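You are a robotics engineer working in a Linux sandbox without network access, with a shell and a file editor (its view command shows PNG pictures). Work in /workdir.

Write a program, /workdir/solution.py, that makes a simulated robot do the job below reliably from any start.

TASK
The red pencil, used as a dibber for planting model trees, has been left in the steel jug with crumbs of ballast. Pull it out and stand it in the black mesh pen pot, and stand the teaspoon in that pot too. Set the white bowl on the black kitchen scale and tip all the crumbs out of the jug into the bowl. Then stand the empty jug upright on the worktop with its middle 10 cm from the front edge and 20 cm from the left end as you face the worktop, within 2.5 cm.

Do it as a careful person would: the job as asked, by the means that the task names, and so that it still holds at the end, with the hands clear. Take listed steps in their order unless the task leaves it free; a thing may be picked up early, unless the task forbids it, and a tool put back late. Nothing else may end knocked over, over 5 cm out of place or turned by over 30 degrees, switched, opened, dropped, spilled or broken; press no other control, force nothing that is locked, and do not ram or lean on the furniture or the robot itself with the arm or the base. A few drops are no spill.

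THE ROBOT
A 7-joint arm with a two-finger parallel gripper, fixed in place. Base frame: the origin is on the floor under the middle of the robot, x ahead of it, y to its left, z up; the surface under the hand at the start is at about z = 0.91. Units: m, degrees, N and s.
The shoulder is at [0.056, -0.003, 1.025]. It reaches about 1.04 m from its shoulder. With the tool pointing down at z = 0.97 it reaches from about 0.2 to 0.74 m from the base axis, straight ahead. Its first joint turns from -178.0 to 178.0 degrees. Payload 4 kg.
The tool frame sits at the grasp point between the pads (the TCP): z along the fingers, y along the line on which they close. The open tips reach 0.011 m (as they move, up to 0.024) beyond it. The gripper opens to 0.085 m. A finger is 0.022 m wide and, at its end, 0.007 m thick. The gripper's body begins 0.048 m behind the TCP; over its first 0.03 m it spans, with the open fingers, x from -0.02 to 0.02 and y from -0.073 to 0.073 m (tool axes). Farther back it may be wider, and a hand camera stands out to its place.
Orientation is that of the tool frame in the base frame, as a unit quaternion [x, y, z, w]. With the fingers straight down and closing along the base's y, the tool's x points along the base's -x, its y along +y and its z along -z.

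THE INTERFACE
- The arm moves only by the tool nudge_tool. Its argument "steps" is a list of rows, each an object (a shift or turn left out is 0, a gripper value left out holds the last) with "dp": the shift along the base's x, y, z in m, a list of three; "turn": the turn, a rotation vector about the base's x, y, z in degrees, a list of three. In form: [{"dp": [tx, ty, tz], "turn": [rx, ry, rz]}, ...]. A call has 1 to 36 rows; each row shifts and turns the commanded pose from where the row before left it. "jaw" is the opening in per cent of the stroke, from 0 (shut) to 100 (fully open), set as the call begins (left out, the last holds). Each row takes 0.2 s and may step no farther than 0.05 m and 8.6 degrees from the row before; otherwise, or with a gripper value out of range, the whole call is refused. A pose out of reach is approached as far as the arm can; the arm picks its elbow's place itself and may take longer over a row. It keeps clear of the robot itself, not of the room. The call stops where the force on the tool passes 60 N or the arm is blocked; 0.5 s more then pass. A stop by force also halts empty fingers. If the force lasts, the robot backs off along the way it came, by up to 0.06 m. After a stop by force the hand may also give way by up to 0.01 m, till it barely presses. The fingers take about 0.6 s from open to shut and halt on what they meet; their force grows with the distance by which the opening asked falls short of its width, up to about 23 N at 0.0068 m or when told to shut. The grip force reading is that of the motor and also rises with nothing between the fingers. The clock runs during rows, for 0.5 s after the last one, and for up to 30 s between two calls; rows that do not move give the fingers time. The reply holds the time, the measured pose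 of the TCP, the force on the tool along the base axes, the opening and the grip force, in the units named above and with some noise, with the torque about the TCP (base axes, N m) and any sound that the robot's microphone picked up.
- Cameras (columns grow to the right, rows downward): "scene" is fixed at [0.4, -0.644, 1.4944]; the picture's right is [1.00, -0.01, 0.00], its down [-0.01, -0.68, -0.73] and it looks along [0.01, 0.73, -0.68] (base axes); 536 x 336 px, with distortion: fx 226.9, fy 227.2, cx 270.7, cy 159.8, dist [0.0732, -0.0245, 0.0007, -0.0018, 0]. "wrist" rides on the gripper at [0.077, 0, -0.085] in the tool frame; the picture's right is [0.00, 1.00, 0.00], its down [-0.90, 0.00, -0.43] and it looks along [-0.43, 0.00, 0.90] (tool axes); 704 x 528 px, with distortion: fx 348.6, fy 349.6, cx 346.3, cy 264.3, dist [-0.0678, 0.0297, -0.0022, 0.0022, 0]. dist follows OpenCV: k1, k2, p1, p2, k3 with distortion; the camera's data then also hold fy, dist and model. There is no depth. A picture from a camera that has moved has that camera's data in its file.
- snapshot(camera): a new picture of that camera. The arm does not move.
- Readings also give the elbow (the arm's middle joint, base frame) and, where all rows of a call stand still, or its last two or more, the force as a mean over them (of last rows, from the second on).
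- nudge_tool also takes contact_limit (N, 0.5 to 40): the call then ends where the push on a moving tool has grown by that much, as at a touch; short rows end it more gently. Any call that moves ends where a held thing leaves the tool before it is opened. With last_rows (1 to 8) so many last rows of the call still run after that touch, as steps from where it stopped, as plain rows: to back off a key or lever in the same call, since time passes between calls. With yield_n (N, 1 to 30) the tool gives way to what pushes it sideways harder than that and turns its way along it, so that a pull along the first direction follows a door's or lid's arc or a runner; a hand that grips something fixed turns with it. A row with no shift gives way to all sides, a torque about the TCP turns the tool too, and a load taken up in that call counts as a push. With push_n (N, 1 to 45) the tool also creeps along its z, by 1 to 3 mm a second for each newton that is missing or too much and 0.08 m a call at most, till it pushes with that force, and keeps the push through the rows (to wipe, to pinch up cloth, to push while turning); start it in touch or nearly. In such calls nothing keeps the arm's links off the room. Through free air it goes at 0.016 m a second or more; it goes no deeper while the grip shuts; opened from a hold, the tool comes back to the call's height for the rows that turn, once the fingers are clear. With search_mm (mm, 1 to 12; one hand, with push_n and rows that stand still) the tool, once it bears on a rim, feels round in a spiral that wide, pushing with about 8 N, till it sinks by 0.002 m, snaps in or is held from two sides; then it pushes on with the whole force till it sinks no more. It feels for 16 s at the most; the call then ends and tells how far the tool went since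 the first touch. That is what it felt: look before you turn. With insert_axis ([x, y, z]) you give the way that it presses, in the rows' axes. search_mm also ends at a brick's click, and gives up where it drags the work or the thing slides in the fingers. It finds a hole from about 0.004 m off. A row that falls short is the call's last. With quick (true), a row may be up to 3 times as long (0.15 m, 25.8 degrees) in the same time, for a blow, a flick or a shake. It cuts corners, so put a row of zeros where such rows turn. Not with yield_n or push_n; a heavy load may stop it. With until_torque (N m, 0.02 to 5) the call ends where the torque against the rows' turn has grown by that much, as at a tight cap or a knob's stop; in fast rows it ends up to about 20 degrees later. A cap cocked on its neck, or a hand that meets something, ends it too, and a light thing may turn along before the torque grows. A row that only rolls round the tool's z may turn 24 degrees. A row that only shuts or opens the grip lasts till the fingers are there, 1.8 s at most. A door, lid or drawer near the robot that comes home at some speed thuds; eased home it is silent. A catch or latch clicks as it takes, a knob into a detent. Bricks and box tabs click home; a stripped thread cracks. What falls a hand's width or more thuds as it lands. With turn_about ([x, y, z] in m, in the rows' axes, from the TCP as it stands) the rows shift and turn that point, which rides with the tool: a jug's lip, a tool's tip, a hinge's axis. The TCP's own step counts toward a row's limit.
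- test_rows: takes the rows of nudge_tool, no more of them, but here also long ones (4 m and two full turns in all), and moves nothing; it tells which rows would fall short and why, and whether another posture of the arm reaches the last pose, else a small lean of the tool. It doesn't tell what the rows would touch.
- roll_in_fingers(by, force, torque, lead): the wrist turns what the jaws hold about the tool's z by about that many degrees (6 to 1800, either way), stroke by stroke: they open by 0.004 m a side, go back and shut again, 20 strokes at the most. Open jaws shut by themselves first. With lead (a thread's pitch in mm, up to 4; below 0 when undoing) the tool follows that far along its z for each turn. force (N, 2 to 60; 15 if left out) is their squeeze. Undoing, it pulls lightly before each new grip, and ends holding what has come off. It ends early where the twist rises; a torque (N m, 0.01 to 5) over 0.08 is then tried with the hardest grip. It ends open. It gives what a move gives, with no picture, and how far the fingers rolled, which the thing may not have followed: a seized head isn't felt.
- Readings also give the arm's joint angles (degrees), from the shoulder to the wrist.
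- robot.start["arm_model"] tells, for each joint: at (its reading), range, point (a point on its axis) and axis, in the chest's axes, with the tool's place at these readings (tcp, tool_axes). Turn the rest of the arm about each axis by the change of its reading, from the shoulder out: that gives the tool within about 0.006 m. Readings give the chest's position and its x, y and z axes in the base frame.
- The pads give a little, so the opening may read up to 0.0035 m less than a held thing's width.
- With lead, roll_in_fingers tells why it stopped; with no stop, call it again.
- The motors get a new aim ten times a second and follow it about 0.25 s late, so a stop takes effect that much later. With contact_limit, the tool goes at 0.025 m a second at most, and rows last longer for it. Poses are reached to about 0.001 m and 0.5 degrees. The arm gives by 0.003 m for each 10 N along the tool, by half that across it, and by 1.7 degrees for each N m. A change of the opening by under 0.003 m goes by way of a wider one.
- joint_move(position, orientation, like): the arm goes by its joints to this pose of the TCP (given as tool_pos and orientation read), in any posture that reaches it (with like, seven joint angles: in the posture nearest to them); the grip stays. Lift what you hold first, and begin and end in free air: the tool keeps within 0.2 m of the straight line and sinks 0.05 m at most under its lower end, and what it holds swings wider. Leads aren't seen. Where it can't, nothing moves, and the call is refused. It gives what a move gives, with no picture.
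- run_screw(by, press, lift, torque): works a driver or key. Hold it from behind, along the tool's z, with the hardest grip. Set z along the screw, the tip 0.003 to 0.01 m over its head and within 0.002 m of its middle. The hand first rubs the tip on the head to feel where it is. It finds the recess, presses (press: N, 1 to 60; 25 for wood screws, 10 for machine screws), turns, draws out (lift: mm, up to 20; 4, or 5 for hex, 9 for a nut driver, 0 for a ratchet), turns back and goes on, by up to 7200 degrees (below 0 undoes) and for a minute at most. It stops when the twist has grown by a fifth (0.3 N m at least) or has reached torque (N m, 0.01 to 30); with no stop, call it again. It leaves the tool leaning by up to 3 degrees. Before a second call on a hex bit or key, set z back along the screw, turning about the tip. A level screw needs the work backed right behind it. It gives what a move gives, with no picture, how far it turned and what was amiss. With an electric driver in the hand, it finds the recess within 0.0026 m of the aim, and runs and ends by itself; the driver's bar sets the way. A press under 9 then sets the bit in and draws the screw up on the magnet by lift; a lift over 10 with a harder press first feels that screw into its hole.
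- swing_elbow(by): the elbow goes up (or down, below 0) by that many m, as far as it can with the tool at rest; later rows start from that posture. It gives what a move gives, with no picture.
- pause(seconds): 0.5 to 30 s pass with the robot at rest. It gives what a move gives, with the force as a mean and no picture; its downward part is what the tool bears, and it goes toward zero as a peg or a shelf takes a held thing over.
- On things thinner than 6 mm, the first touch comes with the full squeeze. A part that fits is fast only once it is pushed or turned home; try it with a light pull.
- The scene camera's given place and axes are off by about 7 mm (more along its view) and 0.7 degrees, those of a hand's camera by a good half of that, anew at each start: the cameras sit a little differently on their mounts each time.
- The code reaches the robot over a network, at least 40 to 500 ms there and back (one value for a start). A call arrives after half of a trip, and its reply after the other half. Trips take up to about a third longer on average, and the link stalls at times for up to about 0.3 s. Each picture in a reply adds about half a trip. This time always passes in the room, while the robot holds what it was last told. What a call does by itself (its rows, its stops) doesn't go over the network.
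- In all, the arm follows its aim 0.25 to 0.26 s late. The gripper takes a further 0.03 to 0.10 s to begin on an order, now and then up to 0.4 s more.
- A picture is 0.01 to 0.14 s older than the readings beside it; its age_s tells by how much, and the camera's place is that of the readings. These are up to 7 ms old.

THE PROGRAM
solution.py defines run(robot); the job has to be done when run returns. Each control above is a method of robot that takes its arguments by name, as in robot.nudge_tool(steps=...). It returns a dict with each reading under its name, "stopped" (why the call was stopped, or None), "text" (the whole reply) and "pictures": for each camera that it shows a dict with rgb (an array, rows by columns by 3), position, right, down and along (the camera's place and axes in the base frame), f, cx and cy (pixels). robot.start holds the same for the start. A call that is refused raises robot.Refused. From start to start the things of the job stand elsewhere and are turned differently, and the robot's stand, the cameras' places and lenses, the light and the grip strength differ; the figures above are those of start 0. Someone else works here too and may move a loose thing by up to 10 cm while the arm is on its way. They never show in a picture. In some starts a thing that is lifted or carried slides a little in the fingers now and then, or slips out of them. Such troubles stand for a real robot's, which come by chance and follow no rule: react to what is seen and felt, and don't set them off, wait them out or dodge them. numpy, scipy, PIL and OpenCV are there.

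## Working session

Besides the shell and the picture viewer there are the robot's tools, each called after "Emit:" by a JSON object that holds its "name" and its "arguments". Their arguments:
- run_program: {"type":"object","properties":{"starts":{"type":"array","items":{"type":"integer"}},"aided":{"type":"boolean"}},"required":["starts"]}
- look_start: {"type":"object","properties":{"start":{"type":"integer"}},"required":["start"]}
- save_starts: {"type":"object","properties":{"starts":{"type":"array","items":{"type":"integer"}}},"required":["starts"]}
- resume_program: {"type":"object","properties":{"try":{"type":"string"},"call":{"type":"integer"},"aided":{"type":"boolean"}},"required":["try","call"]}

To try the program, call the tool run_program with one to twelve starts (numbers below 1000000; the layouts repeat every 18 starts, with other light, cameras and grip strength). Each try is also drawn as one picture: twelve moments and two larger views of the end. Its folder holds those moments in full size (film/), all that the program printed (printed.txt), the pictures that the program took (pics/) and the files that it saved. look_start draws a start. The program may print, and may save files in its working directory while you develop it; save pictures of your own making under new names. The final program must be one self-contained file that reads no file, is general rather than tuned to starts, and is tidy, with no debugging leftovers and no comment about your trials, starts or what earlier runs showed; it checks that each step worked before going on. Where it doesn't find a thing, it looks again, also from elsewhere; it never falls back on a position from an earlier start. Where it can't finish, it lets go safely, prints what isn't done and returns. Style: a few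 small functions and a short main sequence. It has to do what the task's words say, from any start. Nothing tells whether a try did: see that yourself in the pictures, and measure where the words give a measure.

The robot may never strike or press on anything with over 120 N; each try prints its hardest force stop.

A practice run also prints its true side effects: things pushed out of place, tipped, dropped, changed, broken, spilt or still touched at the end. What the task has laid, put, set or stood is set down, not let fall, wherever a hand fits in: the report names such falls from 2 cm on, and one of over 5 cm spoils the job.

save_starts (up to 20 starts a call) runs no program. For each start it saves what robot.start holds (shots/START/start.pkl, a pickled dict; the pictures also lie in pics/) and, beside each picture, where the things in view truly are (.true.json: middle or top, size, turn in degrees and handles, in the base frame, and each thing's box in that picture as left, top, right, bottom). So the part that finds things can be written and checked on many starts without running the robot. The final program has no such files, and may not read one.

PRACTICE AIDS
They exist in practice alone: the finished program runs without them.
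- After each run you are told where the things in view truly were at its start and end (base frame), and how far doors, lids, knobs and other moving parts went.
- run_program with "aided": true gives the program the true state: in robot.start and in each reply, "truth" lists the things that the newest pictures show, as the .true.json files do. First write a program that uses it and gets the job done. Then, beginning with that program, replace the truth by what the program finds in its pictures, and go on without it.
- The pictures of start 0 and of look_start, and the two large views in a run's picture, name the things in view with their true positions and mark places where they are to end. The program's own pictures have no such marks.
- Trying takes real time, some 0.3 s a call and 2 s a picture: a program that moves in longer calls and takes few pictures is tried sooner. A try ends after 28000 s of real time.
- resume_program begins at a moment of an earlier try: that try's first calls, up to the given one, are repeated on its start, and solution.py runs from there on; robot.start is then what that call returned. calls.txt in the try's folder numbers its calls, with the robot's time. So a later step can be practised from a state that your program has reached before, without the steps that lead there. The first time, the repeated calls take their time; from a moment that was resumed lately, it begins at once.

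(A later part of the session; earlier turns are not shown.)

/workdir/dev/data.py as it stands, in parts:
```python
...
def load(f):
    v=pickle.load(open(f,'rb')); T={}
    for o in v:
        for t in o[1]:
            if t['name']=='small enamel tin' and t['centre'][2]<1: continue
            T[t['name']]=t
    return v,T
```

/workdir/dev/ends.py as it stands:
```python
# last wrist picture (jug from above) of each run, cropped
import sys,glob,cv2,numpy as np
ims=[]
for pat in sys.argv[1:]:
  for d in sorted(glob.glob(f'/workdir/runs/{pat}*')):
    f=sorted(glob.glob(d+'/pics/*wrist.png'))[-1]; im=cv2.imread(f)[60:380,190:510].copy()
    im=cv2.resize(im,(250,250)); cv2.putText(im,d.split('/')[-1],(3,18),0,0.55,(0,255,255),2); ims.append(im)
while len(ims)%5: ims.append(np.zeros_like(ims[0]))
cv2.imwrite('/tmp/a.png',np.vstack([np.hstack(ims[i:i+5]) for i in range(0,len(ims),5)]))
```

```bash
cd /workdir && cat parts/5_*.py parts/6_*.py parts/7_*.py
```

```text
# ---------------------------------------------------------------- looking

def camera_pose(picture):
    return frame(picture['position'], picture['along'], picture['down'])


class Eye:
    """Takes pictures with the hand camera and keeps the room's poses up to date."""

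    def __init__(self, arm):
        self.arm, self.room, self.views = arm, arm.room, []
        picture = arm.robot.start['pictures']['wrist']
        self.mount = self.nominal = inv(arm.pose) @ camera_pose(picture)
        rgb = np.float32(picture['rgb'][::3, ::3])
        self.wood = np.median(rgb[woody(rgb) & (rgb[..., 0] > 70)], 0)
        self.first = View(picture, arm.pose, self.mount, self.wood, arm.shape)

    def snap(self, shape=None):
        self.arm.note(self.arm.robot.pause(seconds=0.5))
        picture = self.arm.robot.snapshot(camera='wrist')['pictures']['wrist']
        tool = camera_pose(picture) @ inv(self.nominal)
        tool[:3, 3] = self.arm.pose[:3, 3]
        return View(picture, tool, self.mount, self.wood, self.arm.shape if shape is None else shape)

    def look(self, point, distance, earlier=(), facing=None, across=np.eye(3)):
        """Takes a picture of a point from above, away from the earlier views along the axes across."""
        options = []
        for toward, tilt, roll in product(bearing(point) + np.array([0, -60, 60]), (0, 15, 30, 45), range(0, 360, 45)):
            sight = slant(toward, tilt)
            camera = frame(point - distance * sight, sight, -heading(roll)) @ motion([0, 0, 0, -10, 0, 0])
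            nearest = min([norm((view.camera - camera)[:3, 3] @ across) for view in earlier] + [0.12])
            askew = 0 if facing is None else abs(heading(roll) @ heading(facing + 90))
            options.append((tilt / 30 - 15 * nearest + askew, [camera @ inv(self.mount)], None))
        self.arm.start_on(self.arm.ranked(options))
        return self.snap()

    def sweep(self, across):
        """Pictures along the whole worktop, with the hand kept above whatever may stand on it."""
        self.room.poses[UNKNOWN], views = np.eye(4), []
        for y in np.linspace(0.42, -0.55, 5):
            with suppress(Setback):
                views.append(self.look(np.array([across, y, TOP]), 0.42, facing=90))
        del self.room.poses[UNKNOWN]
        return views

    def survey(self):
        """Calibrates the camera and finds all things, sweeping a second time if any is missing."""
        self.arm.jaw(0)
        views = [self.first, *self.sweep(0.52)]
        error = mount_error(views, self.wood)
        self.mount = self.mount @ error
        for view in views:
            view.camera = view.camera @ error
        if not all([self.find(thing, views) for thing in THINGS]):
            views += self.sweep(0.62)
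            for thing in THINGS:
                if not self.find(thing, views) and thing not in (TINS, BOX, GLASS):
                    raise Setback(f'the {thing.name} was not found')

    def possible(self, thing, poses):
        """Which poses are on the worktop and not taken by something else."""
        places, fine = poses[:, :3, 3], np.ones(len(poses), bool)
        for other, pose in self.room.poses.items():
            if other is CORNER and thing is not CORNER:
                fine &= (places[:, 0] > pose[0, 3]) & (places[:, 1] < pose[1, 3])
            elif thing is CORNER and other is not CORNER:
                fine &= (places[:, 0] < pose[0, 3]) & (places[:, 1] > pose[1, 3])
            elif other is not thing and thing is not PENCIL and len(other.tubes):
                clear = other.distance(carried(inv(pose), places)) > (0.02 if len(thing.tubes) else 0)
                fine &= clear & (apart(poses, pose) > 0.04) | (places[:, 2] > TOP + 0.01)
        return fine

    def find(self, thing, views, *area):
        score, pose = search(thing, views, partial(self.possible, thing), *area)
        if thing is PENCIL and JUG in self.room.poses:
            in_jug = pencil_in(JUG, self.room.poses[JUG], views)
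            score, pose = in_jug if in_jug[0] > max(score, PENCIL_TOP.sure) else (score, pose)
        if score > thing.sure:
            self.room.update(thing, pose)
        return score > thing.sure

    def look_again(self, thing, reach):
        """Whether a new picture shows a thing near where it was last seen."""
        place = self.room.poses[thing][:3, 3]
        return self.find(thing, [self.look(place + thing.level * UP, 0.3)], place, (reach, reach))

    def notice_moves(self, sought):
        """Looks again for the other things near by that the latest views do not show where they were."""
        for thing, pose in list(self.room.poses.items()):
            near = pose[2, 3] < TOP + 0.01 and apart(pose, self.views[0].camera) < 0.35
            if near and thing not in (sought, CORNER, SCALE) and visible(thing, self.views, pose) > 0.5:
                if match(thing, self.views, pose[None], 2)[0] < 0.3 * thing.sure:
                    self.look_again(thing, 0.2)

    def locate(self, thing, least=1):
        """Looks for a thing where it was last seen, from several sides if need be, and then all over the worktop."""
        for again in (False, True):
            if again or thing not in self.room.poses:
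                self.find(thing, self.sweep(0.62 if again else 0.52))
            self.views = []
            while thing in self.room.poses and len(self.views) < 3:
                place, axes = self.room.poses[thing][:3, 3], self.room.poses[thing][:3, :3]
                self.views.append(self.look(place + thing.level * UP, 0.27, self.views,
                                            across=axes[:, 1] if thing is PENCIL else axes))
                if len(self.views) >= least:
                    self.notice_moves(thing)
                    if self.find(thing, self.views, place, (0.2, 0.2)):
                        return self.room.poses[thing]
        raise Setback(f'the {thing.name} was not found')

    def would_see(self, thing, tool):
        """The part of a thing that the camera would show past the hand and its load."""
        rays = carried(inv(tool @ self.mount) @ self.room.poses[thing], thing.points)
        centres, radii = carried(inv(self.mount), self.arm.shape[:, :3]), self.arm.shape[:, 3]
        hidden = (norm(np.cross(unit(rays)[:, None], centres), axis=-1) < radii) & (centres[:, 2] > 1.2 * radii)
        return np.mean((abs(rays[:, :2]) < [0.95, 0.72] * rays[:, 2:]).all(1) & ~hidden.any(1))

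    def track(self, thing):
        """Checks from where the hand is where a thing is now, and returns how far that is from where it was."""
        views, pose = [self.snap()], self.room.poses[thing]
        model = PENCIL_TOP if thing is PENCIL and pose[2, 0] < -0.7 else thing
        part = visible(model, views, pose)
        if part > 0.3:
            seen = refine(model, views + self.views * bool(slants(pose)), pose)[1]
            if match(model, views, seen[None])[0] > (0.35 if thing is SPOON else 0.6) * thing.sure * part:
                self.room.update(thing, seen)
            elif thing is PENCIL or not self.find(thing, views, pose[:3, 3], (0.15, 0.15)):
                raise Setback(f'the {thing.name} is no longer where it was')
        return apart(self.room.poses[thing], pose)

    def check_load(self):
        """Measures how the held thing has swung between the pads, and how far the jug has slid. Returns the view."""
        thing, grip = self.arm.load
        views, pose = [self.snap(hand(self.arm.gap))], self.arm.pose @ inv(grip)
        pads = grip @ upright(0.7 * TIP * UP * (thing in (PENCIL, SPOON)), 0)
        slides = np.linspace(-0.012, 0.012, 13) if thing is JUG else [0]
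        slips = np.array(list(product(slides, [0], slides, [0], range(-60, 61, 2), [0])))
        poses = pose @ pads @ motion(slips) @ inv(pads)
        scores = match(HELD_SPOON if thing is SPOON else thing, views, poses, 2.5)
        scores /= 1 + norm(slips / [0.03, 1, 0.03, 1, 90, 1], axis=1) ** 2
        if scores.max() > 1.3 * scores[len(scores) // 2] + 0.03:
            self.arm.load = thing, inv(poses[scores.argmax()]) @ self.arm.pose
        return views[0]


# ---------------------------------------------------------------- ways to take, put and pour

def pinches(thing, pose):
    """Grips on a pencil or spoon, the camera on the side of the end that is to go down.

    A grip is the tool's pose on the thing. It comes with the gap to open to, and with the costs and poses of
    the stances from which the hand may shut, some rolled or skewed.
    """
    skewed, rolled, low = [(0, skew) for skew in (0, 8, -8, 16, -16)], [(15, 0), (-15, 0)], TOP + 0.0007 - pose[2, 3]
    if thing is SPOON:      # end, place along it, height of the fingertips, gap, cost, twists
        stations = [(1, -0.026, low, 0.022, 0, skewed), (-1, 0.006, low, 0.022, 0, skewed),
                    (-1, 0.006, low + 0.0045, 0.022, 1, rolled), (-1, 0.04, low, 0.043, 6, skewed)]
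    else:
        low, twists = (-0.009, [(roll, 0) for roll in range(-45, 46, 15)]) if slants(pose) else (low, skewed)
        stations = [(end, -end * x, low, 0.022, 12 * abs(x - 0.055), twists)
                    for end in (1, -1) for x in (0.068, 0.055, 0.042, 0.028)]
    for (end, x, height, gap, cost, twists), tilt in product(stations, range(-5, 90 if slants(pose) else 50, 10)):
        grip = frame([x, 0, height], slant(90 - 90 * end, tilt), [0, -end, 0])
        grip = shifted(grip, 0.011 * abs(grip[2, 0]) * UP - TIP * grip[:3, 2])
        axis, cost = np.array([x, 0, 0.012 * (thing is SPOON)]), cost + abs(tilt - 35) / 50
        yield grip, gap, [(cost + abs(roll) / 100 + abs(skew) / 12, motion([*axis, roll, 0, skew]) @ shifted(grip, -axis))
                          for roll, skew in twists]


def rim_grips(thing, pose):
    for side, roll in product(range(0, 360, 20), (1, -1)):
        grip = frame(0.07 * heading(side) + 0.054 * UP, slant(side + 180, 22), roll * slant(side, 68))
        yield grip, 0.035, [(0, grip)]


def neck_grips(thing, pose):
    """Grips round the top of the jug that leave room for its handle and spout."""
    for toward, tilt in product((27, 36, 45, 145, 160, 180, -160, -145, -45, -36, -27), (50, 58, 66, 74)):
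        if tilt < 70 or 30 < abs(toward) < 90:
            grip = frame(0.102 * UP, slant(toward, tilt), -heading(toward + 90))
            yield grip, OPEN, [(abs(tilt - 66) / 20, grip)]


def takes(pose, grip, stances, tried):
    """Paths down to a grip and up again with the thing, which is first drawn out if it slants."""
    for (cost, stance), rise in product(stances, (0.08, 0.03)):
        tool, cost = pose @ stance, cost + sum(abs(stance - old).max() < 0.01 for old in tried)
        near = shifted(tool, 0.045 * unit(UP - tool[:3, 2]))
        drawn = shifted(tool, 0.035 * pose[2, 0] * pose[:3, 0] + (0.01 + 0.08 * abs(pose[2, 0])) * UP)
        yield cost + 8 * (0.08 - rise), [shifted(near, rise * UP), near, tool, drawn, shifted(drawn, 0.03 * UP)], grip


def leaning(thing, grip, place, toward, lean):
    """The pose of a pencil or spoon that stands on the end beside the camera and leans toward a heading."""
    end = np.sign(grip[0, 0])
    pose = frame(place, -slant(toward, 90 - lean), -end * heading(toward + 90))
    return pose @ upright(-thing.body[np.argmax(end * thing.body[:, 0]), :3], 0)


def into_pot(room, thing, grip):
    """Paths that lower a thing into the pot, leaning a little away from the hand."""
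    pot, spots = room.poses[POT][:3, 3], [(0, 0, 14), (-0.015, 0, 22)]
    if thing is SPOON:
        spots += [(0.02, 0, 5), *((ahead, way * aside, lean) for way in (1, -1)
                                  for ahead, aside, lean in ((0, 0.015, 10), (-0.003, 0.02, 8), (0.012, 0.014, 5)))]
    for toward, (ahead, aside, lean), short in product(range(0, 360, 20), spots, (0, 0.006, 0.012)):
        place = pot + ahead * heading(toward) + aside * heading(toward + 90) + (0.008 + short) * UP
        tool = leaning(thing, grip, place, toward, lean) @ grip
        crowding = heading(toward) @ unit(room.poses[JUG][:3, 3] - pot)
        yield 0.4 * crowding + 20 * np.hypot(ahead, aside) + 80 * short, [shifted(tool, (0.125 - short) * UP), tool], grip


def onto(place, grip, middle=np.zeros(3)):
    """Paths that stand a thing with its middle on a place."""
    for yaw in range(0, 360, 20):
        tool = upright(place, yaw) @ upright(-middle, 0) @ grip
        yield 0, [shifted(tool, 0.04 * UP), tool], grip


def pan(room):
    return carried(room.poses[SCALE], [PAN])[0]


def onto_pan(room, grip):
    return onto(pan(room) + 0.003 * UP, grip)


def jug_place(room):
    return carried(room.poses[CORNER], [[0.1, -0.2, 0]])[0]


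def onto_jug_place(room, grip):
    return onto(jug_place(room) + 0.002 * UP, grip, JUG_MIDDLE)


def aside(room, near, grip):
    """Paths that set a thing down on a free spot of the worktop that is near by and in easy reach."""
    taken = np.array([jug_place(room), *(pose[:3, 3] for pose in room.poses.values())])
    for place in carried(room.poses[CORNER], plane([0.27, -0.6, 0.008], (0.18, 0.5), 0.06).reshape(-1, 3)):
        cost = 4 * norm(place - near[:3, 3]) - 30 * norm(taken - place, axis=1).min(initial=0.22)
        cost += 20 * max(norm(place[:2]) - 0.72, 0)
        yield from ((cost, keys, grip) for _, keys, _ in onto(place, grip))


def pours(room, grip):
    """Paths that tip the jug over its rim, which comes down toward the bowl as the jug's foot swings clear.

    They tip it sideways, because the pads bear little twist, and only toward the end a little forward.
    """
    bowl = room.poses[BOWL][:3, 3] + 0.068 * UP
    for ahead, way, forward, back in product(range(0, 360, 15), (1, -1), (0, 12, 24), (0, 0.015)):
        jug, keys = upright([0, 0, 0], ahead - bearing(grip[:3, 2])), []
        for tilt in (5, 45, 70, 95, 120, 140):
            toward = ahead + way * (90 - forward * np.clip((tilt - 70) / 70, 0, 1))
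            lip, rise = 0.039 * heading(toward) + 0.115 * UP, 0.022 + back + max(0, 0.125 * np.cos(np.radians(tilt - 8)))
            spot = bowl - 0.015 * heading(toward) - back * heading(ahead) + rise * UP
            keys.append(shifted(turned(jug, heading(toward + 90), tilt, lip), spot - lip) @ grip)
        yield (forward / 24) ** 2 + 20 * back, keys, grip


# ---------------------------------------------------------------- the steps

def best_takes(arm, thing, grips, uses):
    """Ways to take a thing, ranked together with the best way for each later use."""
    pose, ways = arm.room.poses[thing], []
    firsts = [way for grip, gap, stances in grips(thing, pose)
              for way in arm.ranked(takes(pose, grip, stances, arm.tried), gap, (), [thing], 1)[:1]]
    for way in sorted(firsts, key=by_cost):
        chain = [way]
        for use in uses if len(ways) < 6 else ():
            chain += arm.ranked(use(way.grip), way.gap, (thing, way.grip), [thing], 1, chain[-1].posture)[:1]
        if len(chain) > len(uses):
            ways.append(way._replace(cost=sum(link.cost for link in chain)))
    return sorted(ways, key=by_cost)


def take(eye, thing, grips, *uses, make_room=True):
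    """Finds a thing, follows it on the way down, grips it and lifts it. If it is hemmed in, the jug is set aside."""
    arm, poses, pose = eye.arm, eye.room.poses, eye.locate(thing, 1 + (thing is PENCIL))
    ways = best_takes(arm, thing, grips, uses)
    if not ways and make_room and not slants(pose) and apart(poses[JUG], pose) < 0.2:
        jug_aside(eye)
        raise Setback(f'the {thing.name} was hemmed in')
    way = arm.start_on(ways)
    arm.jaw(way.gap)
    for key in way.keys[:2]:
        arm.follow(poses[thing] @ inv(pose) @ key, step=0.02)
        if eye.track(thing) > 0.02:
            raise Setback(f'the {thing.name} has been moved')
    down, drawn, lifted = poses[thing] @ inv(pose) @ way.keys[2:]
    arm.tried.append(inv(pose) @ way.keys[2])
    if thing in (PENCIL, SPOON) and not slants(pose):
        short = arm.touch_down(down, 0.005)
        arm.follow(shifted(down, (short - 0.001) * UP))
    else:
        short = arm.follow(down, step=0.005, contact_limit=4) and (arm.pose - down)[2, 3]
    if short > 0.0035:
        raise Setback(f'the fingers did not get round the {thing.name}')
    arm.jaw(0)
    if thing is JUG and arm.gap < 0.07:
        arm.jaw(OPEN)
        raise Setback('the fingers did not meet the sides of the jug')
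    arm.load = thing, way.grip
    del poses[thing]
    arm.follow(drawn, lifted, step=0.01)
    eye.check_load()


def vantages(eye, ways, targets):
    """The same ways, begun a little back or aside if the targets are better seen from there."""
    for way, back, side in product(ways, (0, 0.07, 0.13), (0, -0.07, 0.07)):
        toward = bearing(way.keys[0][:3, 2])
        tool = shifted(way.keys[0], side * heading(toward + 90) - back * heading(toward))
        blind = any(eye.would_see(target, tool) < 0.5 for target in targets)
        yield way.cost + 5 * np.hypot(back, side) + 3 * blind, [tool, *way.keys], way.grip


def line_up(eye, use, *targets):
    """Goes to the start of a way to use the load, and anew if the load or a target has shifted. Returns its keys."""
    arm = eye.arm
    for _ in range(4):
        (thing, grip), gap = arm.load, arm.gap + RELEASE
        keys = arm.start_on(arm.ranked(vantages(eye, arm.ranked(use(grip), gap), targets), gap)).keys
        eye.check_load()
        if all([eye.track(target) < 0.004 for target in targets]) and arm.load[1] is grip:
            arm.follow(keys[1], step=0.02)
            arm.safe = keys[1]
            return keys[1:]
    raise Setback(f'the {thing.name} could not be lined up')


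def let_go(eye):
    """Opens the fingers and draws the hand back."""
    arm, (thing, grip) = eye.arm, eye.arm.load
    eye.room.poses[thing] = arm.pose @ inv(grip)
    arm.jaw(min(arm.gap + RELEASE, OPEN))
    back = shifted(arm.pose, 0.05 * unit(0.5 * UP - arm.pose[:3, 2]))
    arm.safe = shifted(back, 0.03 * UP)
    arm.follow(back, arm.safe, step=0.015)


def set_down(eye, keys, floor=TOP):
    """Lowers the load till it touches, and lets go."""
    thing = eye.arm.load[0]
    if eye.arm.touch_down(keys[-1], 0.02) > 0.015:
        raise Setback(f'something is in the way under the {thing.name}')
    let_go(eye)
    pose = eye.room.poses[thing]
    eye.room.poses[thing] = upright([*pose[:2, 3], floor], bearing(pose[:3, 0]))


def jug_aside(eye):
    use = partial(aside, eye.room, eye.room.poses[JUG])
    take(eye, JUG, neck_grips, use, make_room=False)
    set_down(eye, line_up(eye, use))


def stand_in_pot(eye, thing):
    """Lowers a thing to the pot's floor and lets go, unless that is done. Returns the pot's pose after a look."""
    if thing not in eye.room.potted:
        use = partial(into_pot, eye.room, thing)
        eye.locate(POT)
        take(eye, thing, pinches, use)
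        keys = line_up(eye, use, POT)
        if eye.arm.touch_down(keys[-1], 0, 1.5) > 0.02 or eye.track(POT) > 0.02:
            raise Setback(f'the {thing.name} did not go down into the pot')
        eye.room.potted.append(thing)
        let_go(eye)
    return eye.locate(POT, 2)


def pencil_into_pot(eye):
    pot = stand_in_pot(eye, PENCIL)
    score, eye.room.poses[PENCIL] = pencil_in(POT, pot, eye.views)
    if score < PENCIL_TOP.sure:
        eye.room.potted.remove(PENCIL)
        raise Setback('the pencil is not in the pot')


def spoon_into_pot(eye):
    """The shiny spoon is hard to make out against the mesh, so the check is that it does not lie beside the pot."""
    room = eye.room
    if SPOON in room.poses and SPOON not in room.potted and apart(room.poses[SPOON], room.poses[POT]) < 0.04:
        print('The teaspoon fell while it was over the pot.')
        room.potted.append(SPOON)
    pot = stand_in_pot(eye, SPOON)
    room.potted.remove(SPOON)
    if eye.find(SPOON, eye.views, pot[:3, 3], (0.2, 0.2)) and eye.look_again(SPOON, 0.05):
        raise Setback('the teaspoon is not in the pot')
    del room.poses[SPOON]
    room.poses[SPOON_TOP] = shifted(pot, 0.12 * UP)
    room.potted.append(SPOON_TOP)


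def bowl_is_on_scale(room):
    return norm(room.poses[BOWL][:3, 3] - pan(room)) < 0.015


def bowl_onto_scale(eye):
    use = partial(onto_pan, eye.room)
    eye.locate(SCALE)
    take(eye, BOWL, rim_grips, use)
    set_down(eye, line_up(eye, use, SCALE), pan(eye.room)[2])
    eye.locate(BOWL)
    if not bowl_is_on_scale(eye.room):
        raise Setback('the bowl is not on the middle of the scale')


def crumbs_into_bowl(eye):
    arm, pour = eye.arm, partial(pours, eye.room)
    if BOWL not in eye.room.poses or not bowl_is_on_scale(eye.room):
        bowl_onto_scale(eye)
    take(eye, JUG, neck_grips, pour, partial(onto_jug_place, eye.room))
    keys = line_up(eye, pour, BOWL)
    if not bowl_is_on_scale(eye.room):
        raise Setback('the bowl is no longer on the middle of the scale')
    if arm.load[1][2, 3] > 0.109:
        raise Setback('the jug has slid too far down between the fingers')
    for key, angle in zip([*keys[1:], *keys[-2::-1]], (5, 5, 5, 1.5, 1.5, 5, 5, 5, 5, 5)):
        arm.follow(key, step=0.02, angle=angle)
        arm.raise_elbow()
        if key is keys[-1]:
            arm.note(arm.robot.pause(seconds=3))
    if holds_crumbs(eye.check_load(), arm.pose @ inv(arm.load[1])):
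        raise Setback('crumbs are left in the jug')


def jug_onto_place(eye):
    use = partial(onto_jug_place, eye.room)
    if not eye.arm.load:
        take(eye, JUG, neck_grips, use)
    set_down(eye, line_up(eye, use))
    if norm(carried(eye.locate(JUG), [JUG_MIDDLE])[0] - jug_place(eye.room)) > 0.008:
        raise Setback('the jug is not on its place')


def recover(eye):
    """Backs off and sets down whatever the hand holds."""
    arm = eye.arm
    for _ in range(2):
        with suppress(Setback, arm.robot.Refused):
            if arm.safe is not None:
                arm.follow(arm.safe, step=0.015)
            if arm.load:
                set_down(eye, arm.start_on(arm.ranked(aside(eye.room, arm.pose, arm.load[1]))).keys)
            return


def attempt(eye, step):
    """Runs a step, anew after each setback, and tells whether it worked."""
    for _ in range(8):
        try:
            step(eye)
            return True
        except (Setback, eye.arm.robot.Refused) as setback:
            print(f'Setback: {setback}.')
            recover(eye)
    return False


STEPS = [('find the things', Eye.survey),
         ('stand the pencil in the pen pot', pencil_into_pot),
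         ('stand the teaspoon in the pen pot', spoon_into_pot),
         ('set the bowl on the scale', bowl_onto_scale),
         ('tip the crumbs into the bowl', crumbs_into_bowl),
         ('stand the jug on its place', jug_onto_place)]


def run(robot):
    eye = Eye(Arm(robot, Room(robot.start['pictures']['scene']['position'])))
    for done, (_, step) in enumerate(STEPS):
        if not attempt(eye, step):
            print('Not done:', '; '.join(name for name, _ in STEPS[done:]))
            return
    print('All done.')
```

```bash
cd /workdir && ls runs | tail -30; ls runs/044_start909; cat runs/044_start909/printed.txt; cat runs/044_start909/calls.txt | cut -c1-220 | sed -n 55,140p; cat dev/seq.py; cat dev/debug.py
```

```text
041_start203
041_start204
041_start205
041_start206
041_start207
041_start208
042_start209
042_start210
042_start211
042_start212
042_start213
042_start214
042_start215
042_start216
042_start217
043_start4
043_start5
044_start900
044_start902
044_start903
044_start906
044_start908
044_start909
044_start910
044_start912
044_start913
044_start914
044_start915
044_start917
045_start909
calls.txt
film
film.png
pics
printed.txt
solution.py
Setback: the pencil did not go down into the pot.
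Setback: the pencil was not found.
Setback: the pencil was not found.
Setback: the pencil is no longer where it was.
All done.
55 127.4 s snapshot
56 131.5 s joint_move
57 132.5 s pause
58 132.6 s snapshot
59 133.8 s pause
60 133.9 s snapshot
61 135.4 s nudge_tool
62 141.0 s nudge_tool
63 142.6 s nudge_tool
64 143.7 s pause
65 143.7 s snapshot
66 146.4 s nudge_tool
67 153.3 s joint_move
68 156.0 s joint_move
69 157.1 s pause
70 157.1 s snapshot
71 160.3 s joint_move
72 162.1 s joint_move
73 163.2 s pause
74 163.2 s snapshot
75 167.6 s joint_move
76 171.2 s joint_move
77 172.2 s pause
78 172.3 s snapshot
79 176.0 s joint_move
80 177.1 s pause
81 177.2 s snapshot
82 181.3 s joint_move
83 182.3 s pause
84 182.4 s snapshot
85 187.0 s joint_move
86 190.3 s joint_move
87 193.5 s joint_move
88 196.7 s joint_move
89 197.8 s pause
90 197.9 s snapshot
91 201.3 s joint_move
92 202.9 s joint_move
93 204.0 s pause
94 204.1 s snapshot
95 210.3 s joint_move
96 212.9 s joint_move
97 214.0 s pause
98 214.1 s snapshot
99 217.8 s joint_move
100 219.1 s joint_move
101 220.2 s pause
102 220.3 s snapshot
103 224.8 s joint_move
104 225.9 s pause
105 225.9 s snapshot
106 232.4 s joint_move
107 233.5 s pause
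108 233.5 s snapshot
109 236.6 s joint_move
110 238.6 s joint_move
111 239.7 s pause
112 239.8 s snapshot
113 243.2 s joint_move
114 245.3 s joint_move
115 246.4 s pause
116 246.5 s snapshot
117 250.7 s joint_move
118 251.8 s pause
119 251.8 s snapshot
120 255.6 s joint_move
121 257.7 s joint_move
122 258.8 s pause
123 258.8 s snapshot
124 266.4 s joint_move
125 269.9 s joint_move
126 271.0 s pause
127 271.1 s snapshot
128 275.1 s joint_move
129 276.2 s pause
130 276.2 s snapshot
131 280.5 s joint_move
132 282.1 s joint_move
133 283.2 s pause
134 283.3 s snapshot
135 284.8 s nudge_tool
136 291.6 s joint_move
137 292.6 s pause
138 292.7 s snapshot
139 296.5 s joint_move
140 297.9 s joint_move
import numpy as np,cv2,glob,sys
run,a,b=sys.argv[1],int(sys.argv[2]),int(sys.argv[3]); w=int(sys.argv[4]) if len(sys.argv)>4 else 4
ims=[]
for f in sorted(glob.glob(f'/workdir/runs/{run}/pics/*_wrist.png'))[a:b]:
    im=cv2.resize(cv2.imread(f),(1500//w,1125//w),interpolation=cv2.INTER_AREA); cv2.putText(im,f.split('/')[-1][:3],(3,16),0,0.55,(0,255,255),2); ims.append(im)
while len(ims)%w: ims.append(np.zeros_like(ims[0]))
cv2.imwrite('/tmp/a.png',np.vstack([np.hstack(ims[i:i+w]) for i in range(0,len(ims),w)]))


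# ---- development only
import time, pickle, traceback
NAMES={'jug':'ballast jug','pen pot':'pen pot','bowl':'mixing bowl','scale':'kitchen scale','teaspoon':'teaspoon','tins':'small enamel tin','pencil':'pencil'}
class Dev: truth={}; n=0; log=[]; arm=None; shots=[]
def say(*a): Dev.log.append(' '.join(str(x) for x in a))
def fmt(v,k=1e3): return '['+' '.join(f'{x*k:.0f}' if abs(x*k)>=10 else f'{x*k:.1f}' for x in np.ravel(v))+']'
def off(thing,pose):
    t=Dev.truth.get(NAMES.get(thing.name))
    if t is None or pose is None: return ''
    mid={'jug':[0.021,0,0.058],'pen pot':[0,0,0.049],'bowl':[0,0,0.034],'scale':[0,0,0.009],'teaspoon':[0,0,0.007],'tins':[0,0,0.108]}.get(thing.name,[0,0,0])
    e=carried(pose,[mid])[0]-t['centre']
    return f"err{fmt(e)} yaw {bearing(pose[:3,0]):.0f}/{t['yaw']:.0f} slope {np.degrees(np.arcsin(abs(pose[2,0]))):.0f} tilt {np.degrees(np.arccos(np.clip(pose[2,2],-1,1))):.0f}/{t.get('tilt')} z{t['foot_top_z']}"
class Spy:
    def __init__(s,r): s.r=r; s.start=r.start; s.Refused=r.Refused
    def __getattr__(s,name):
        def call(**k):
            try: out=getattr(s.r,name)(**k)
            except s.r.Refused as e: Dev.n+=1; say('   REFUSED',name,str(e)[:150]); raise
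            Dev.n+=1
            if name=='snapshot':
                Dev.truth={t['name']:t for t in out.get('truth') or [] if not(t['name']=='small enamel tin' and t['centre'][2]<1)}; Dev.pic=out['pictures']['wrist']
            elif out['stopped'] or 'out of reach' in out['text']: say('   stop',Dev.n,name,(out['stopped'] or out['text'][:200]).replace('the force on the tool changed by as much as was asked','touch').split(';')[0],'F',fmt(out['ft_force'],1))
            return out
        return call
def wrap(owner,name,after):
    get=(lambda:owner[name]) if isinstance(owner,dict) else (lambda:getattr(owner,name)); f=get()
    def g(*a,**k):
        t=time.time(); r=f(*a,**k); after(r,time.time()-t,*a,**k); return r
    owner.__setitem__(name,g) if isinstance(owner,dict) else setattr(owner,name,g)
tl=lambda k:f"{bearing(k[:3,2]):.0f}/{np.degrees(np.arccos(-k[2,2])):.0f}"
G=globals()
wrap(G,'search',lambda r,dt,th,v,*a:say(f' search {th.name} n{len(v)} {r[0]:.2f}',fmt(r[1][:3,3]) if r[1] is not None else '',off(th,r[1])))
wrap(G,'mount_error',lambda r,dt,*a:say('mount',fmt(r[:3,3]),fmt(Rot.from_matrix(r[:3,:3]).as_rotvec(degrees=True),1)))
wrap(Arm,'start_on',lambda r,dt,arm,ways:say(f' go #{Dev.n} t{arm.reading["t"]:.0f} n{len(ways)} c{r.cost:.1f}',fmt(arm.pose[:3,3]),tl(arm.pose),fmt(arm.joints,1)))
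wrap(Arm,'touch_down',lambda r,dt,arm,*a:say(f' touch #{Dev.n} {r*1e3:.1f}',fmt(arm.reading['ft_force'],1),fmt(arm.joints,1)))
wrap(Arm,'raise_elbow',lambda r,dt,arm:say(f'  pour #{Dev.n} elbow {Dev.elbow:.2f}>{arm.reading["elbow"][2]:.2f}',tl(arm.pose),fmt(arm.joints,1),fmt(arm.reading['ft_force'],1)))
wrap(Arm,'follow',lambda r,dt,arm,*a,**k:setattr(Dev,'elbow',arm.reading['elbow'][2]))
wrap(Arm,'jaw',lambda r,dt,arm,g:say(f' jaw #{Dev.n} {g} -> {arm.gap*1e3:.1f}'))
def _snap(r,dt,eye,*a):
    if eye.arm.load and not a: th,g=eye.arm.load; say(f'  held #{Dev.n} {th.name} gap {eye.arm.gap*1e3:.1f}',off(th,eye.arm.pose@inv(g)))
    Dev.view=r; Dev.shots.append(dict(n=Dev.n,pic={k:(cv2.imencode('.png',v)[1] if k=='rgb' else v) for k,v in Dev.pic.items()},tool=r.camera@inv(eye.mount),mount=eye.mount,wood=eye.wood,gap=eye.arm.gap,truth=Dev.truth,load=eye.arm.load and (eye.arm.load[0].name,eye.arm.load[1]),poses={t.name:p for t,p in eye.room.poses.items()},moment=eye.arm.reading['moment'],force=eye.arm.reading.get('mean force')))
wrap(Eye,'snap',_snap)
wrap(Eye,'track',lambda r,dt,eye,th:say(f' track #{Dev.n} {th.name} {match(th,[Dev.view],eye.room.poses[th][None])[0]:.2f} vis {visible(th,[Dev.view],eye.room.poses[th]):.2f}',off(th,eye.room.poses[th])))
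def _load(r,dt,eye):
    th,g=eye.arm.load; p=eye.arm.pose@inv(g); say(f' load #{Dev.n} {th.name} {match(th,[Dev.view],p[None])[0]:.2f} gap {eye.arm.gap*1e3:.1f} grip {fmt(g[:3,3])} {tl(g)}',off(th,p))
wrap(Eye,'check_load',_load)
wrap(G,'pencil_in',lambda r,dt,v,*a:say(f' in {v.name} {r[0]:.2f}',fmt(r[1][:3,3]),off(PENCIL,r[1])))
wrap(G,'holds_crumbs',lambda r,dt,*a:say(' crumbs',r))
_init=Setback.__init__
def _sb(self,*a): say('SETBACK',Dev.n,*a); _init(self,*a)
Setback.__init__=_sb
_run=run
def run(robot):
    t=time.time()
    try: _run(Spy(robot))
    except Setback: pass
    except Exception: print(traceback.format_exc()[-500:])
    open('log.txt','w').write('\n'.join(Dev.log)+'\n'); pickle.dump(Dev.shots,open('shots.pkl','wb'))
    print(f'calls {Dev.n} real {time.time()-t:.0f}s cpu {time.process_time():.0f}s', )
```

```bash
cd /workdir/dev && OMP_NUM_THREADS=1 python ends.py 044; ls ../runs/044_start909/pics | head -100
```

```text
000_scene.json
000_scene.png
000_wrist.json
000_wrist.png
006_wrist.json
006_wrist.png
010_wrist.json
010_wrist.png
015_wrist.json
015_wrist.png
023_wrist.json
023_wrist.png
028_wrist.json
028_wrist.png
033_wrist.json
033_wrist.png
038_wrist.json
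038_wrist.png
043_wrist.json
043_wrist.png
051_wrist.json
051_wrist.png
054_wrist.json
054_wrist.png
060_wrist.json
060_wrist.png
067_wrist.json
067_wrist.png
069_wrist.json
069_wrist.png
073_wrist.json
073_wrist.png
075_wrist.json
075_wrist.png
081_wrist.json
081_wrist.png
087_wrist.json
087_wrist.png
092_wrist.json
092_wrist.png
097_wrist.json
097_wrist.png
100_wrist.json
100_wrist.png
104_wrist.json
104_wrist.png
111_wrist.json
111_wrist.png
116_wrist.json
116_wrist.png
120_wrist.json
120_wrist.png
125_wrist.json
125_wrist.png
128_wrist.json
128_wrist.png
132_wrist.json
132_wrist.png
136_wrist.json
136_wrist.png
141_wrist.json
141_wrist.png
144_wrist.json
144_wrist.png
149_wrist.json
149_wrist.png
153_wrist.json
153_wrist.png
157_wrist.json
157_wrist.png
161_wrist.json
161_wrist.png
166_wrist.json
166_wrist.png
170_wrist.json
170_wrist.png
174_wrist.json
174_wrist.png
178_wrist.json
178_wrist.png
182_wrist.json
182_wrist.png
185_wrist.json
185_wrist.png
190_wrist.json
190_wrist.png
194_wrist.json
194_wrist.png
197_wrist.json
197_wrist.png
202_wrist.json
202_wrist.png
207_wrist.json
207_wrist.png
212_wrist.json
212_wrist.png
216_wrist.json
216_wrist.png
222_wrist.json
222_wrist.png
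```

View /tmp/a.png

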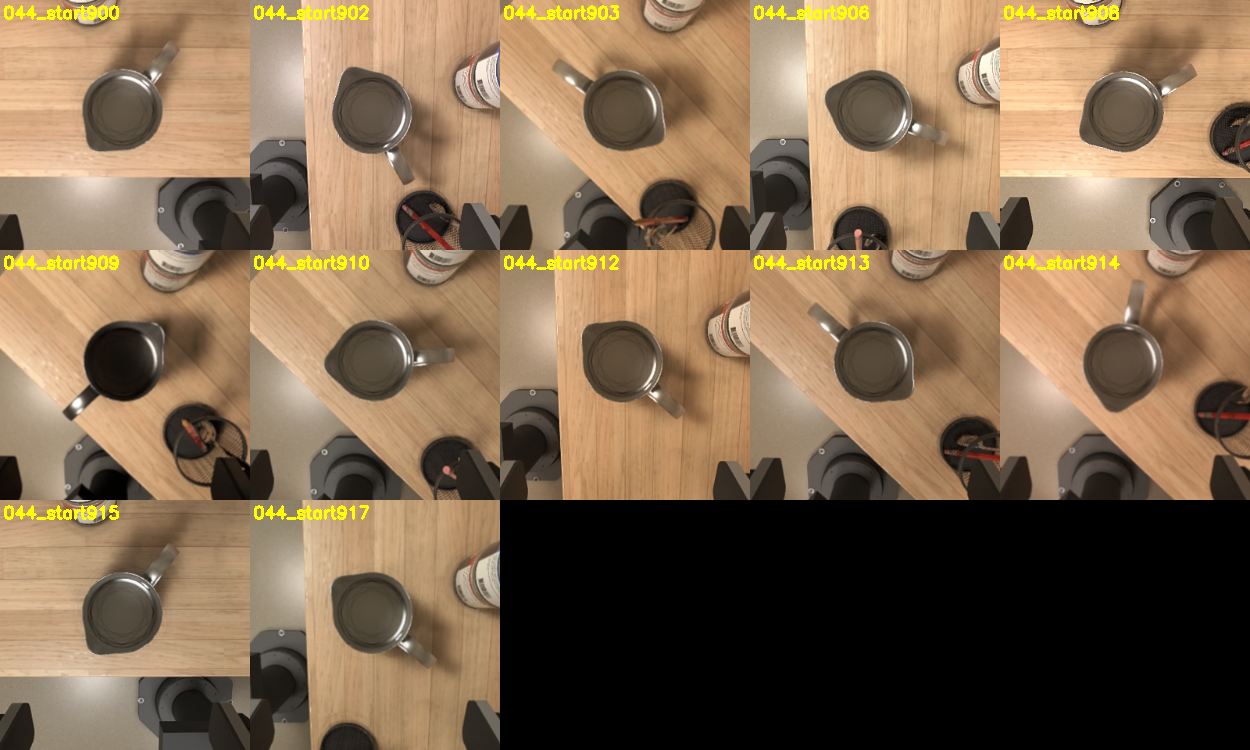

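```bash
cd /workdir && cat runs/044_start909/calls.txt | cut -c1-220 | sed -n 1,56p; cat runs/044_start909/pics/073_wrist.json; ls runs/045_start909; cat runs/045_start909/log.txt | head -50
```

```text
1 1.7 s nudge_tool
2 5.1 s joint_move
3 6.9 s joint_move
4 8.0 s pause
5 8.1 s snapshot
6 10.7 s joint_move
7 11.7 s pause
8 11.8 s snapshot
9 13.8 s joint_move
10 15.6 s joint_move
11 16.6 s pause
12 16.7 s snapshot
13 20.1 s joint_move
14 23.2 s joint_move
15 26.6 s joint_move
16 30.1 s joint_move
17 31.2 s pause
18 31.2 s snapshot
19 33.2 s joint_move
20 35.4 s joint_move
21 36.5 s pause
22 36.5 s snapshot
23 69.2 s joint_move
24 72.5 s joint_move
25 73.5 s pause
26 73.8 s snapshot
27 76.7 s joint_move
28 78.9 s joint_move
29 80.0 s pause
30 80.1 s snapshot
31 83.3 s joint_move
32 84.9 s joint_move
33 85.9 s pause
34 86.2 s snapshot
35 96.0 s joint_move
36 100.0 s joint_move
37 101.2 s nudge_tool
38 102.0 s nudge_tool
39 103.1 s pause
40 103.2 s snapshot
41 104.8 s nudge_tool
42 105.9 s pause
43 105.9 s snapshot
44 108.8 s nudge_tool
45 110.0 s nudge_tool
46 112.1 s nudge_tool
47 113.2 s pause
48 113.3 s snapshot
49 118.2 s joint_move
50 120.8 s joint_move
51 125.0 s joint_move
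52 126.1 s pause
53 126.2 s snapshot
54 127.4 s pause
55 127.4 s snapshot
56 131.5 s joint_move
{"position": [0.3973, -0.0014, 1.1703], "right": [-0.9847, 0.1739, -0.0019], "down": [0.0502, 0.2946, 0.9543], "along": [0.1665, 0.9397, -0.2989], "f": 348.6, "cx": 346.3, "cy": 264.3, "fy": 349.6, "dist": [-0.0678, 0.0297, -0.0022, 0.0022, 0], "model": "radial", "age_s": 0.035}calls.txt
film
film.png
log.txt
pics
printed.txt
shots.pkl
solution.py
 jaw #1 0 -> 0.0
 go #3 t7 n6 c-0.9 [457 317 1209] 66/27 [28 10 -0.2 71 -17 76 65]
 go #6 t11 n13 c-1.0 [442 99 1213] 56/25 [8.6 -0.3 10 82 -21 86 94]
 go #10 t16 n14 c-0.9 [437 -107 1219] 44/20 [-28 5.7 4.1 72 -20 96 120]
 go #16 t30 n14 c-0.6 [451 -213 1211] -62/26 [-13 3.9 3.6 78 19 80 -77]
 go #20 t34 n7 c-1.0 [466 -440 1208] -70/28 [-40 22 2.0 55 12 78 -51]
mount [2.9 1.1 1.0] [-0.1 -0.2 -0.2]
 search bowl n6 0.51 [428 -198 910] err[1.8 -0.2 0.0] yaw 0/-13 slope 0 tilt 0/0 z[0.91, 0.978]
 search scale n6 0.60 [548 -0.6 910] 
 search tins n6 0.60 [570 398 910] 
 search box n6 0.58 [818 -101 910] 
 search pen pot n6 0.39 [428 160 910] err[0.2 -0.3 0.0] yaw 0/-23 slope 0 tilt 0/0 z[0.91, 1.008]
 search jug n6 0.33 [572 243 910] err[-10 34 0.0] yaw 75/-40 slope 0 tilt 0/0 z[0.91, 1.026]
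 search corner of the worktop n6 0.58 [328 548 910] 
 search glass n6 0.30 [639 -499 910] 
 search teaspoon n6 0.41 [478 -605 910] err[-0.9 -0.7 0.0] yaw 24/24 slope 0 tilt 0/0 z[0.91, 0.924]
 search pencil n6 0.76 [573 285 1033] err[-2.5 -4.9 -0.0] yaw -103/-102 slope 16 tilt 16/20 z[1.004, 1.063]
 in jug 0.44 [579 254 990] err[4.0 -36 -43] yaw -90/-102 slope 50 tilt 50/20 z[1.004, 1.063]
 go #24 t67 n12 c-1.4 [378 163 1175] -2/16 [31 -3.4 -3.2 88 9.0 83 -35]
 search pen pot n1 0.31 [428 160 910] err[-0.3 0.1 0.0] yaw 0/-23 slope 0 tilt 0/0 z[0.91, 1.008]
 go #28 t73 n6 c-1.3 [522 288 1201] -2/16 [37 25 -0.5 48 10 95 -35]
 go #32 t78 n6 c-0.6 [467 296 1174] -7/36 [53 10 -1.3 82 33 71 -11]
 search pencil n2 0.74 [572 284 1032] err[-3.0 -6.4 -0.7] yaw -103/-102 slope 17 tilt 17/20 z[1.004, 1.063]
 in jug 0.35 [565 254 988] err[-9.6 -36 -45] yaw -107/-102 slope 49 tilt 49/20 z[1.004, 1.063]
 go #36 t91 n6 c3.8 [562 323 1181] -34/29 [59 39 38 37 3.5 98 -144]
 jaw #37 0.022 -> 21.9
 track #40 pencil 0.65 vis 1.00 err[-2.8 -5.7 -0.4] yaw -103/-102 slope 17 tilt 17/20 z[1.004, 1.063]
 track #43 pencil 0.38 vis 0.79 err[-2.8 -4.7 1.0] yaw -103/-102 slope 16 tilt 16/20 z[1.004, 1.063]
 jaw #45 0 -> 6.7
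 load #48 pencil 0.26 gap 6.7 grip [-38 0.0 16] 0/25 err[-2.3 -5.1 -0.1] yaw -103/-102 slope 16 tilt 34/20 z[1.07, 1.13]
 go #50 t111 n71 c3.6 [419 106 1160] 80/43 [-14 3.8 4.0 97 -43 88 -77]
 load #52 pencil 0.17 gap 6.1 grip [-38 0.0 16] 0/25 err[-0.5 -4.3 -3.6] yaw -100/-100 slope 68 tilt 68/75 z[1.04, 1.206]
  held #54 pencil gap 6.1 err[-0.5 -4.3 -3.6] yaw -100/-100 slope 68 tilt 68/75 z[1.04, 1.206]
 track #54 pen pot 0.23 vis 0.65 err[1.1 0.4 0.0] yaw 0/-23 slope 0 tilt 0/0 z[0.91, 1.008]
 touch #57 -0.9 [-0.2 -0.2 0.2] [-10 11 -5.1 114 -49 62 -68]
  held #59 pencil gap 6.1 err[-0.6 -4.7 -2.2] yaw -99/-99 slope 68 tilt 68/75 z[0.913, 1.079]
 track #59 pen pot 0.27 vis 0.79 err[-0.1 1.8 0.0] yaw 0/-23 slope 0 tilt 0/0 z[0.91, 1.008]
 jaw #60 0.0221 -> 22.0
 go #63 t132 n12 c-1.4 [377 165 1176] -1/16 [30 -3.4 -4.9 88 9.1 83 -35]
 go #67 t138 n15 c-0.5 [316 212 1133] -24/43 [62 0.6 -15 105 42 86 -78]
 go #70 t144 n11 c-1.1 [521 246 1224] -1/16 [33 22 -0.1 48 8.6 97 -31]
 search jug n1 0.48 [571 242 910] err[0.4 -1.0 0.0] yaw -40/-40 slope 0 tilt 0/0 z[0.91, 1.026]
 search pen pot n2 0.34 [428 161 910] err[-0.2 1.1 0.0] yaw 0/-23 slope 0 tilt 0/0 z[0.91, 1.008]
 in pen pot 0.72 [430 174 981] err[-0.8 -1.4 -4.3] yaw -100/-101 slope 58 tilt 58/62 z[0.912, 1.059]
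```

```bash
cd /workdir/dev && OMP_NUM_THREADS=1 python seq.py 044_start909 8 17 3; python - <<'E'
import json,glob,numpy as np
for f in sorted(glob.glob('/workdir/runs/044_start909/pics/*_wrist.json'))[8:20]:
    j=json.load(open(f)); print(f[-14:], j['position'], j['along'], j['down'])
E
```

```text
043_wrist.json [0.4583, 0.363, 1.2648] [0.2973, -0.4017, -0.8662] [-0.7326, -0.6777, 0.0629]
051_wrist.json [0.5273, 0.2378, 1.2485] [0.3652, 0.5182, -0.7734] [0.0861, 0.8084, 0.5823]
054_wrist.json [0.5274, 0.2379, 1.1698] [0.3586, 0.5214, -0.7743] [0.0916, 0.8058, 0.585]
060_wrist.json [0.5369, 0.2496, 1.1896] [0.3597, 0.512, -0.7801] [0.092, 0.8125, 0.5757]
067_wrist.json [0.3895, -0.0576, 1.1355] [0.1741, 0.9843, -0.0281] [0.0086, 0.027, 0.9996]
069_wrist.json [0.3895, -0.0576, 1.1355] [0.1741, 0.9843, -0.0281] [0.0088, 0.027, 0.9996]
073_wrist.json [0.3973, -0.0014, 1.1703] [0.1665, 0.9397, -0.2989] [0.0502, 0.2946, 0.9543]
075_wrist.json [0.3973, -0.0014, 1.1704] [0.1666, 0.9396, -0.299] [0.05, 0.2947, 0.9542]
081_wrist.json [0.4098, 0.0667, 1.046] [0.1595, 0.9412, -0.2978] [0.0555, 0.2925, 0.9546]
087_wrist.json [0.4368, 0.2132, 1.2771] [-0.1732, -0.0087, -0.9848] [-0.9848, 0.0043, 0.1732]
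092_wrist.json [0.3223, 0.2888, 1.2398] [0.2925, -0.4083, -0.8647] [-0.7346, -0.675, 0.0701]
097_wrist.json [0.4308, 0.3517, 1.3155] [0.212, -0.0077, -0.9773] [-0.0037, -1.0, 0.0071]
```

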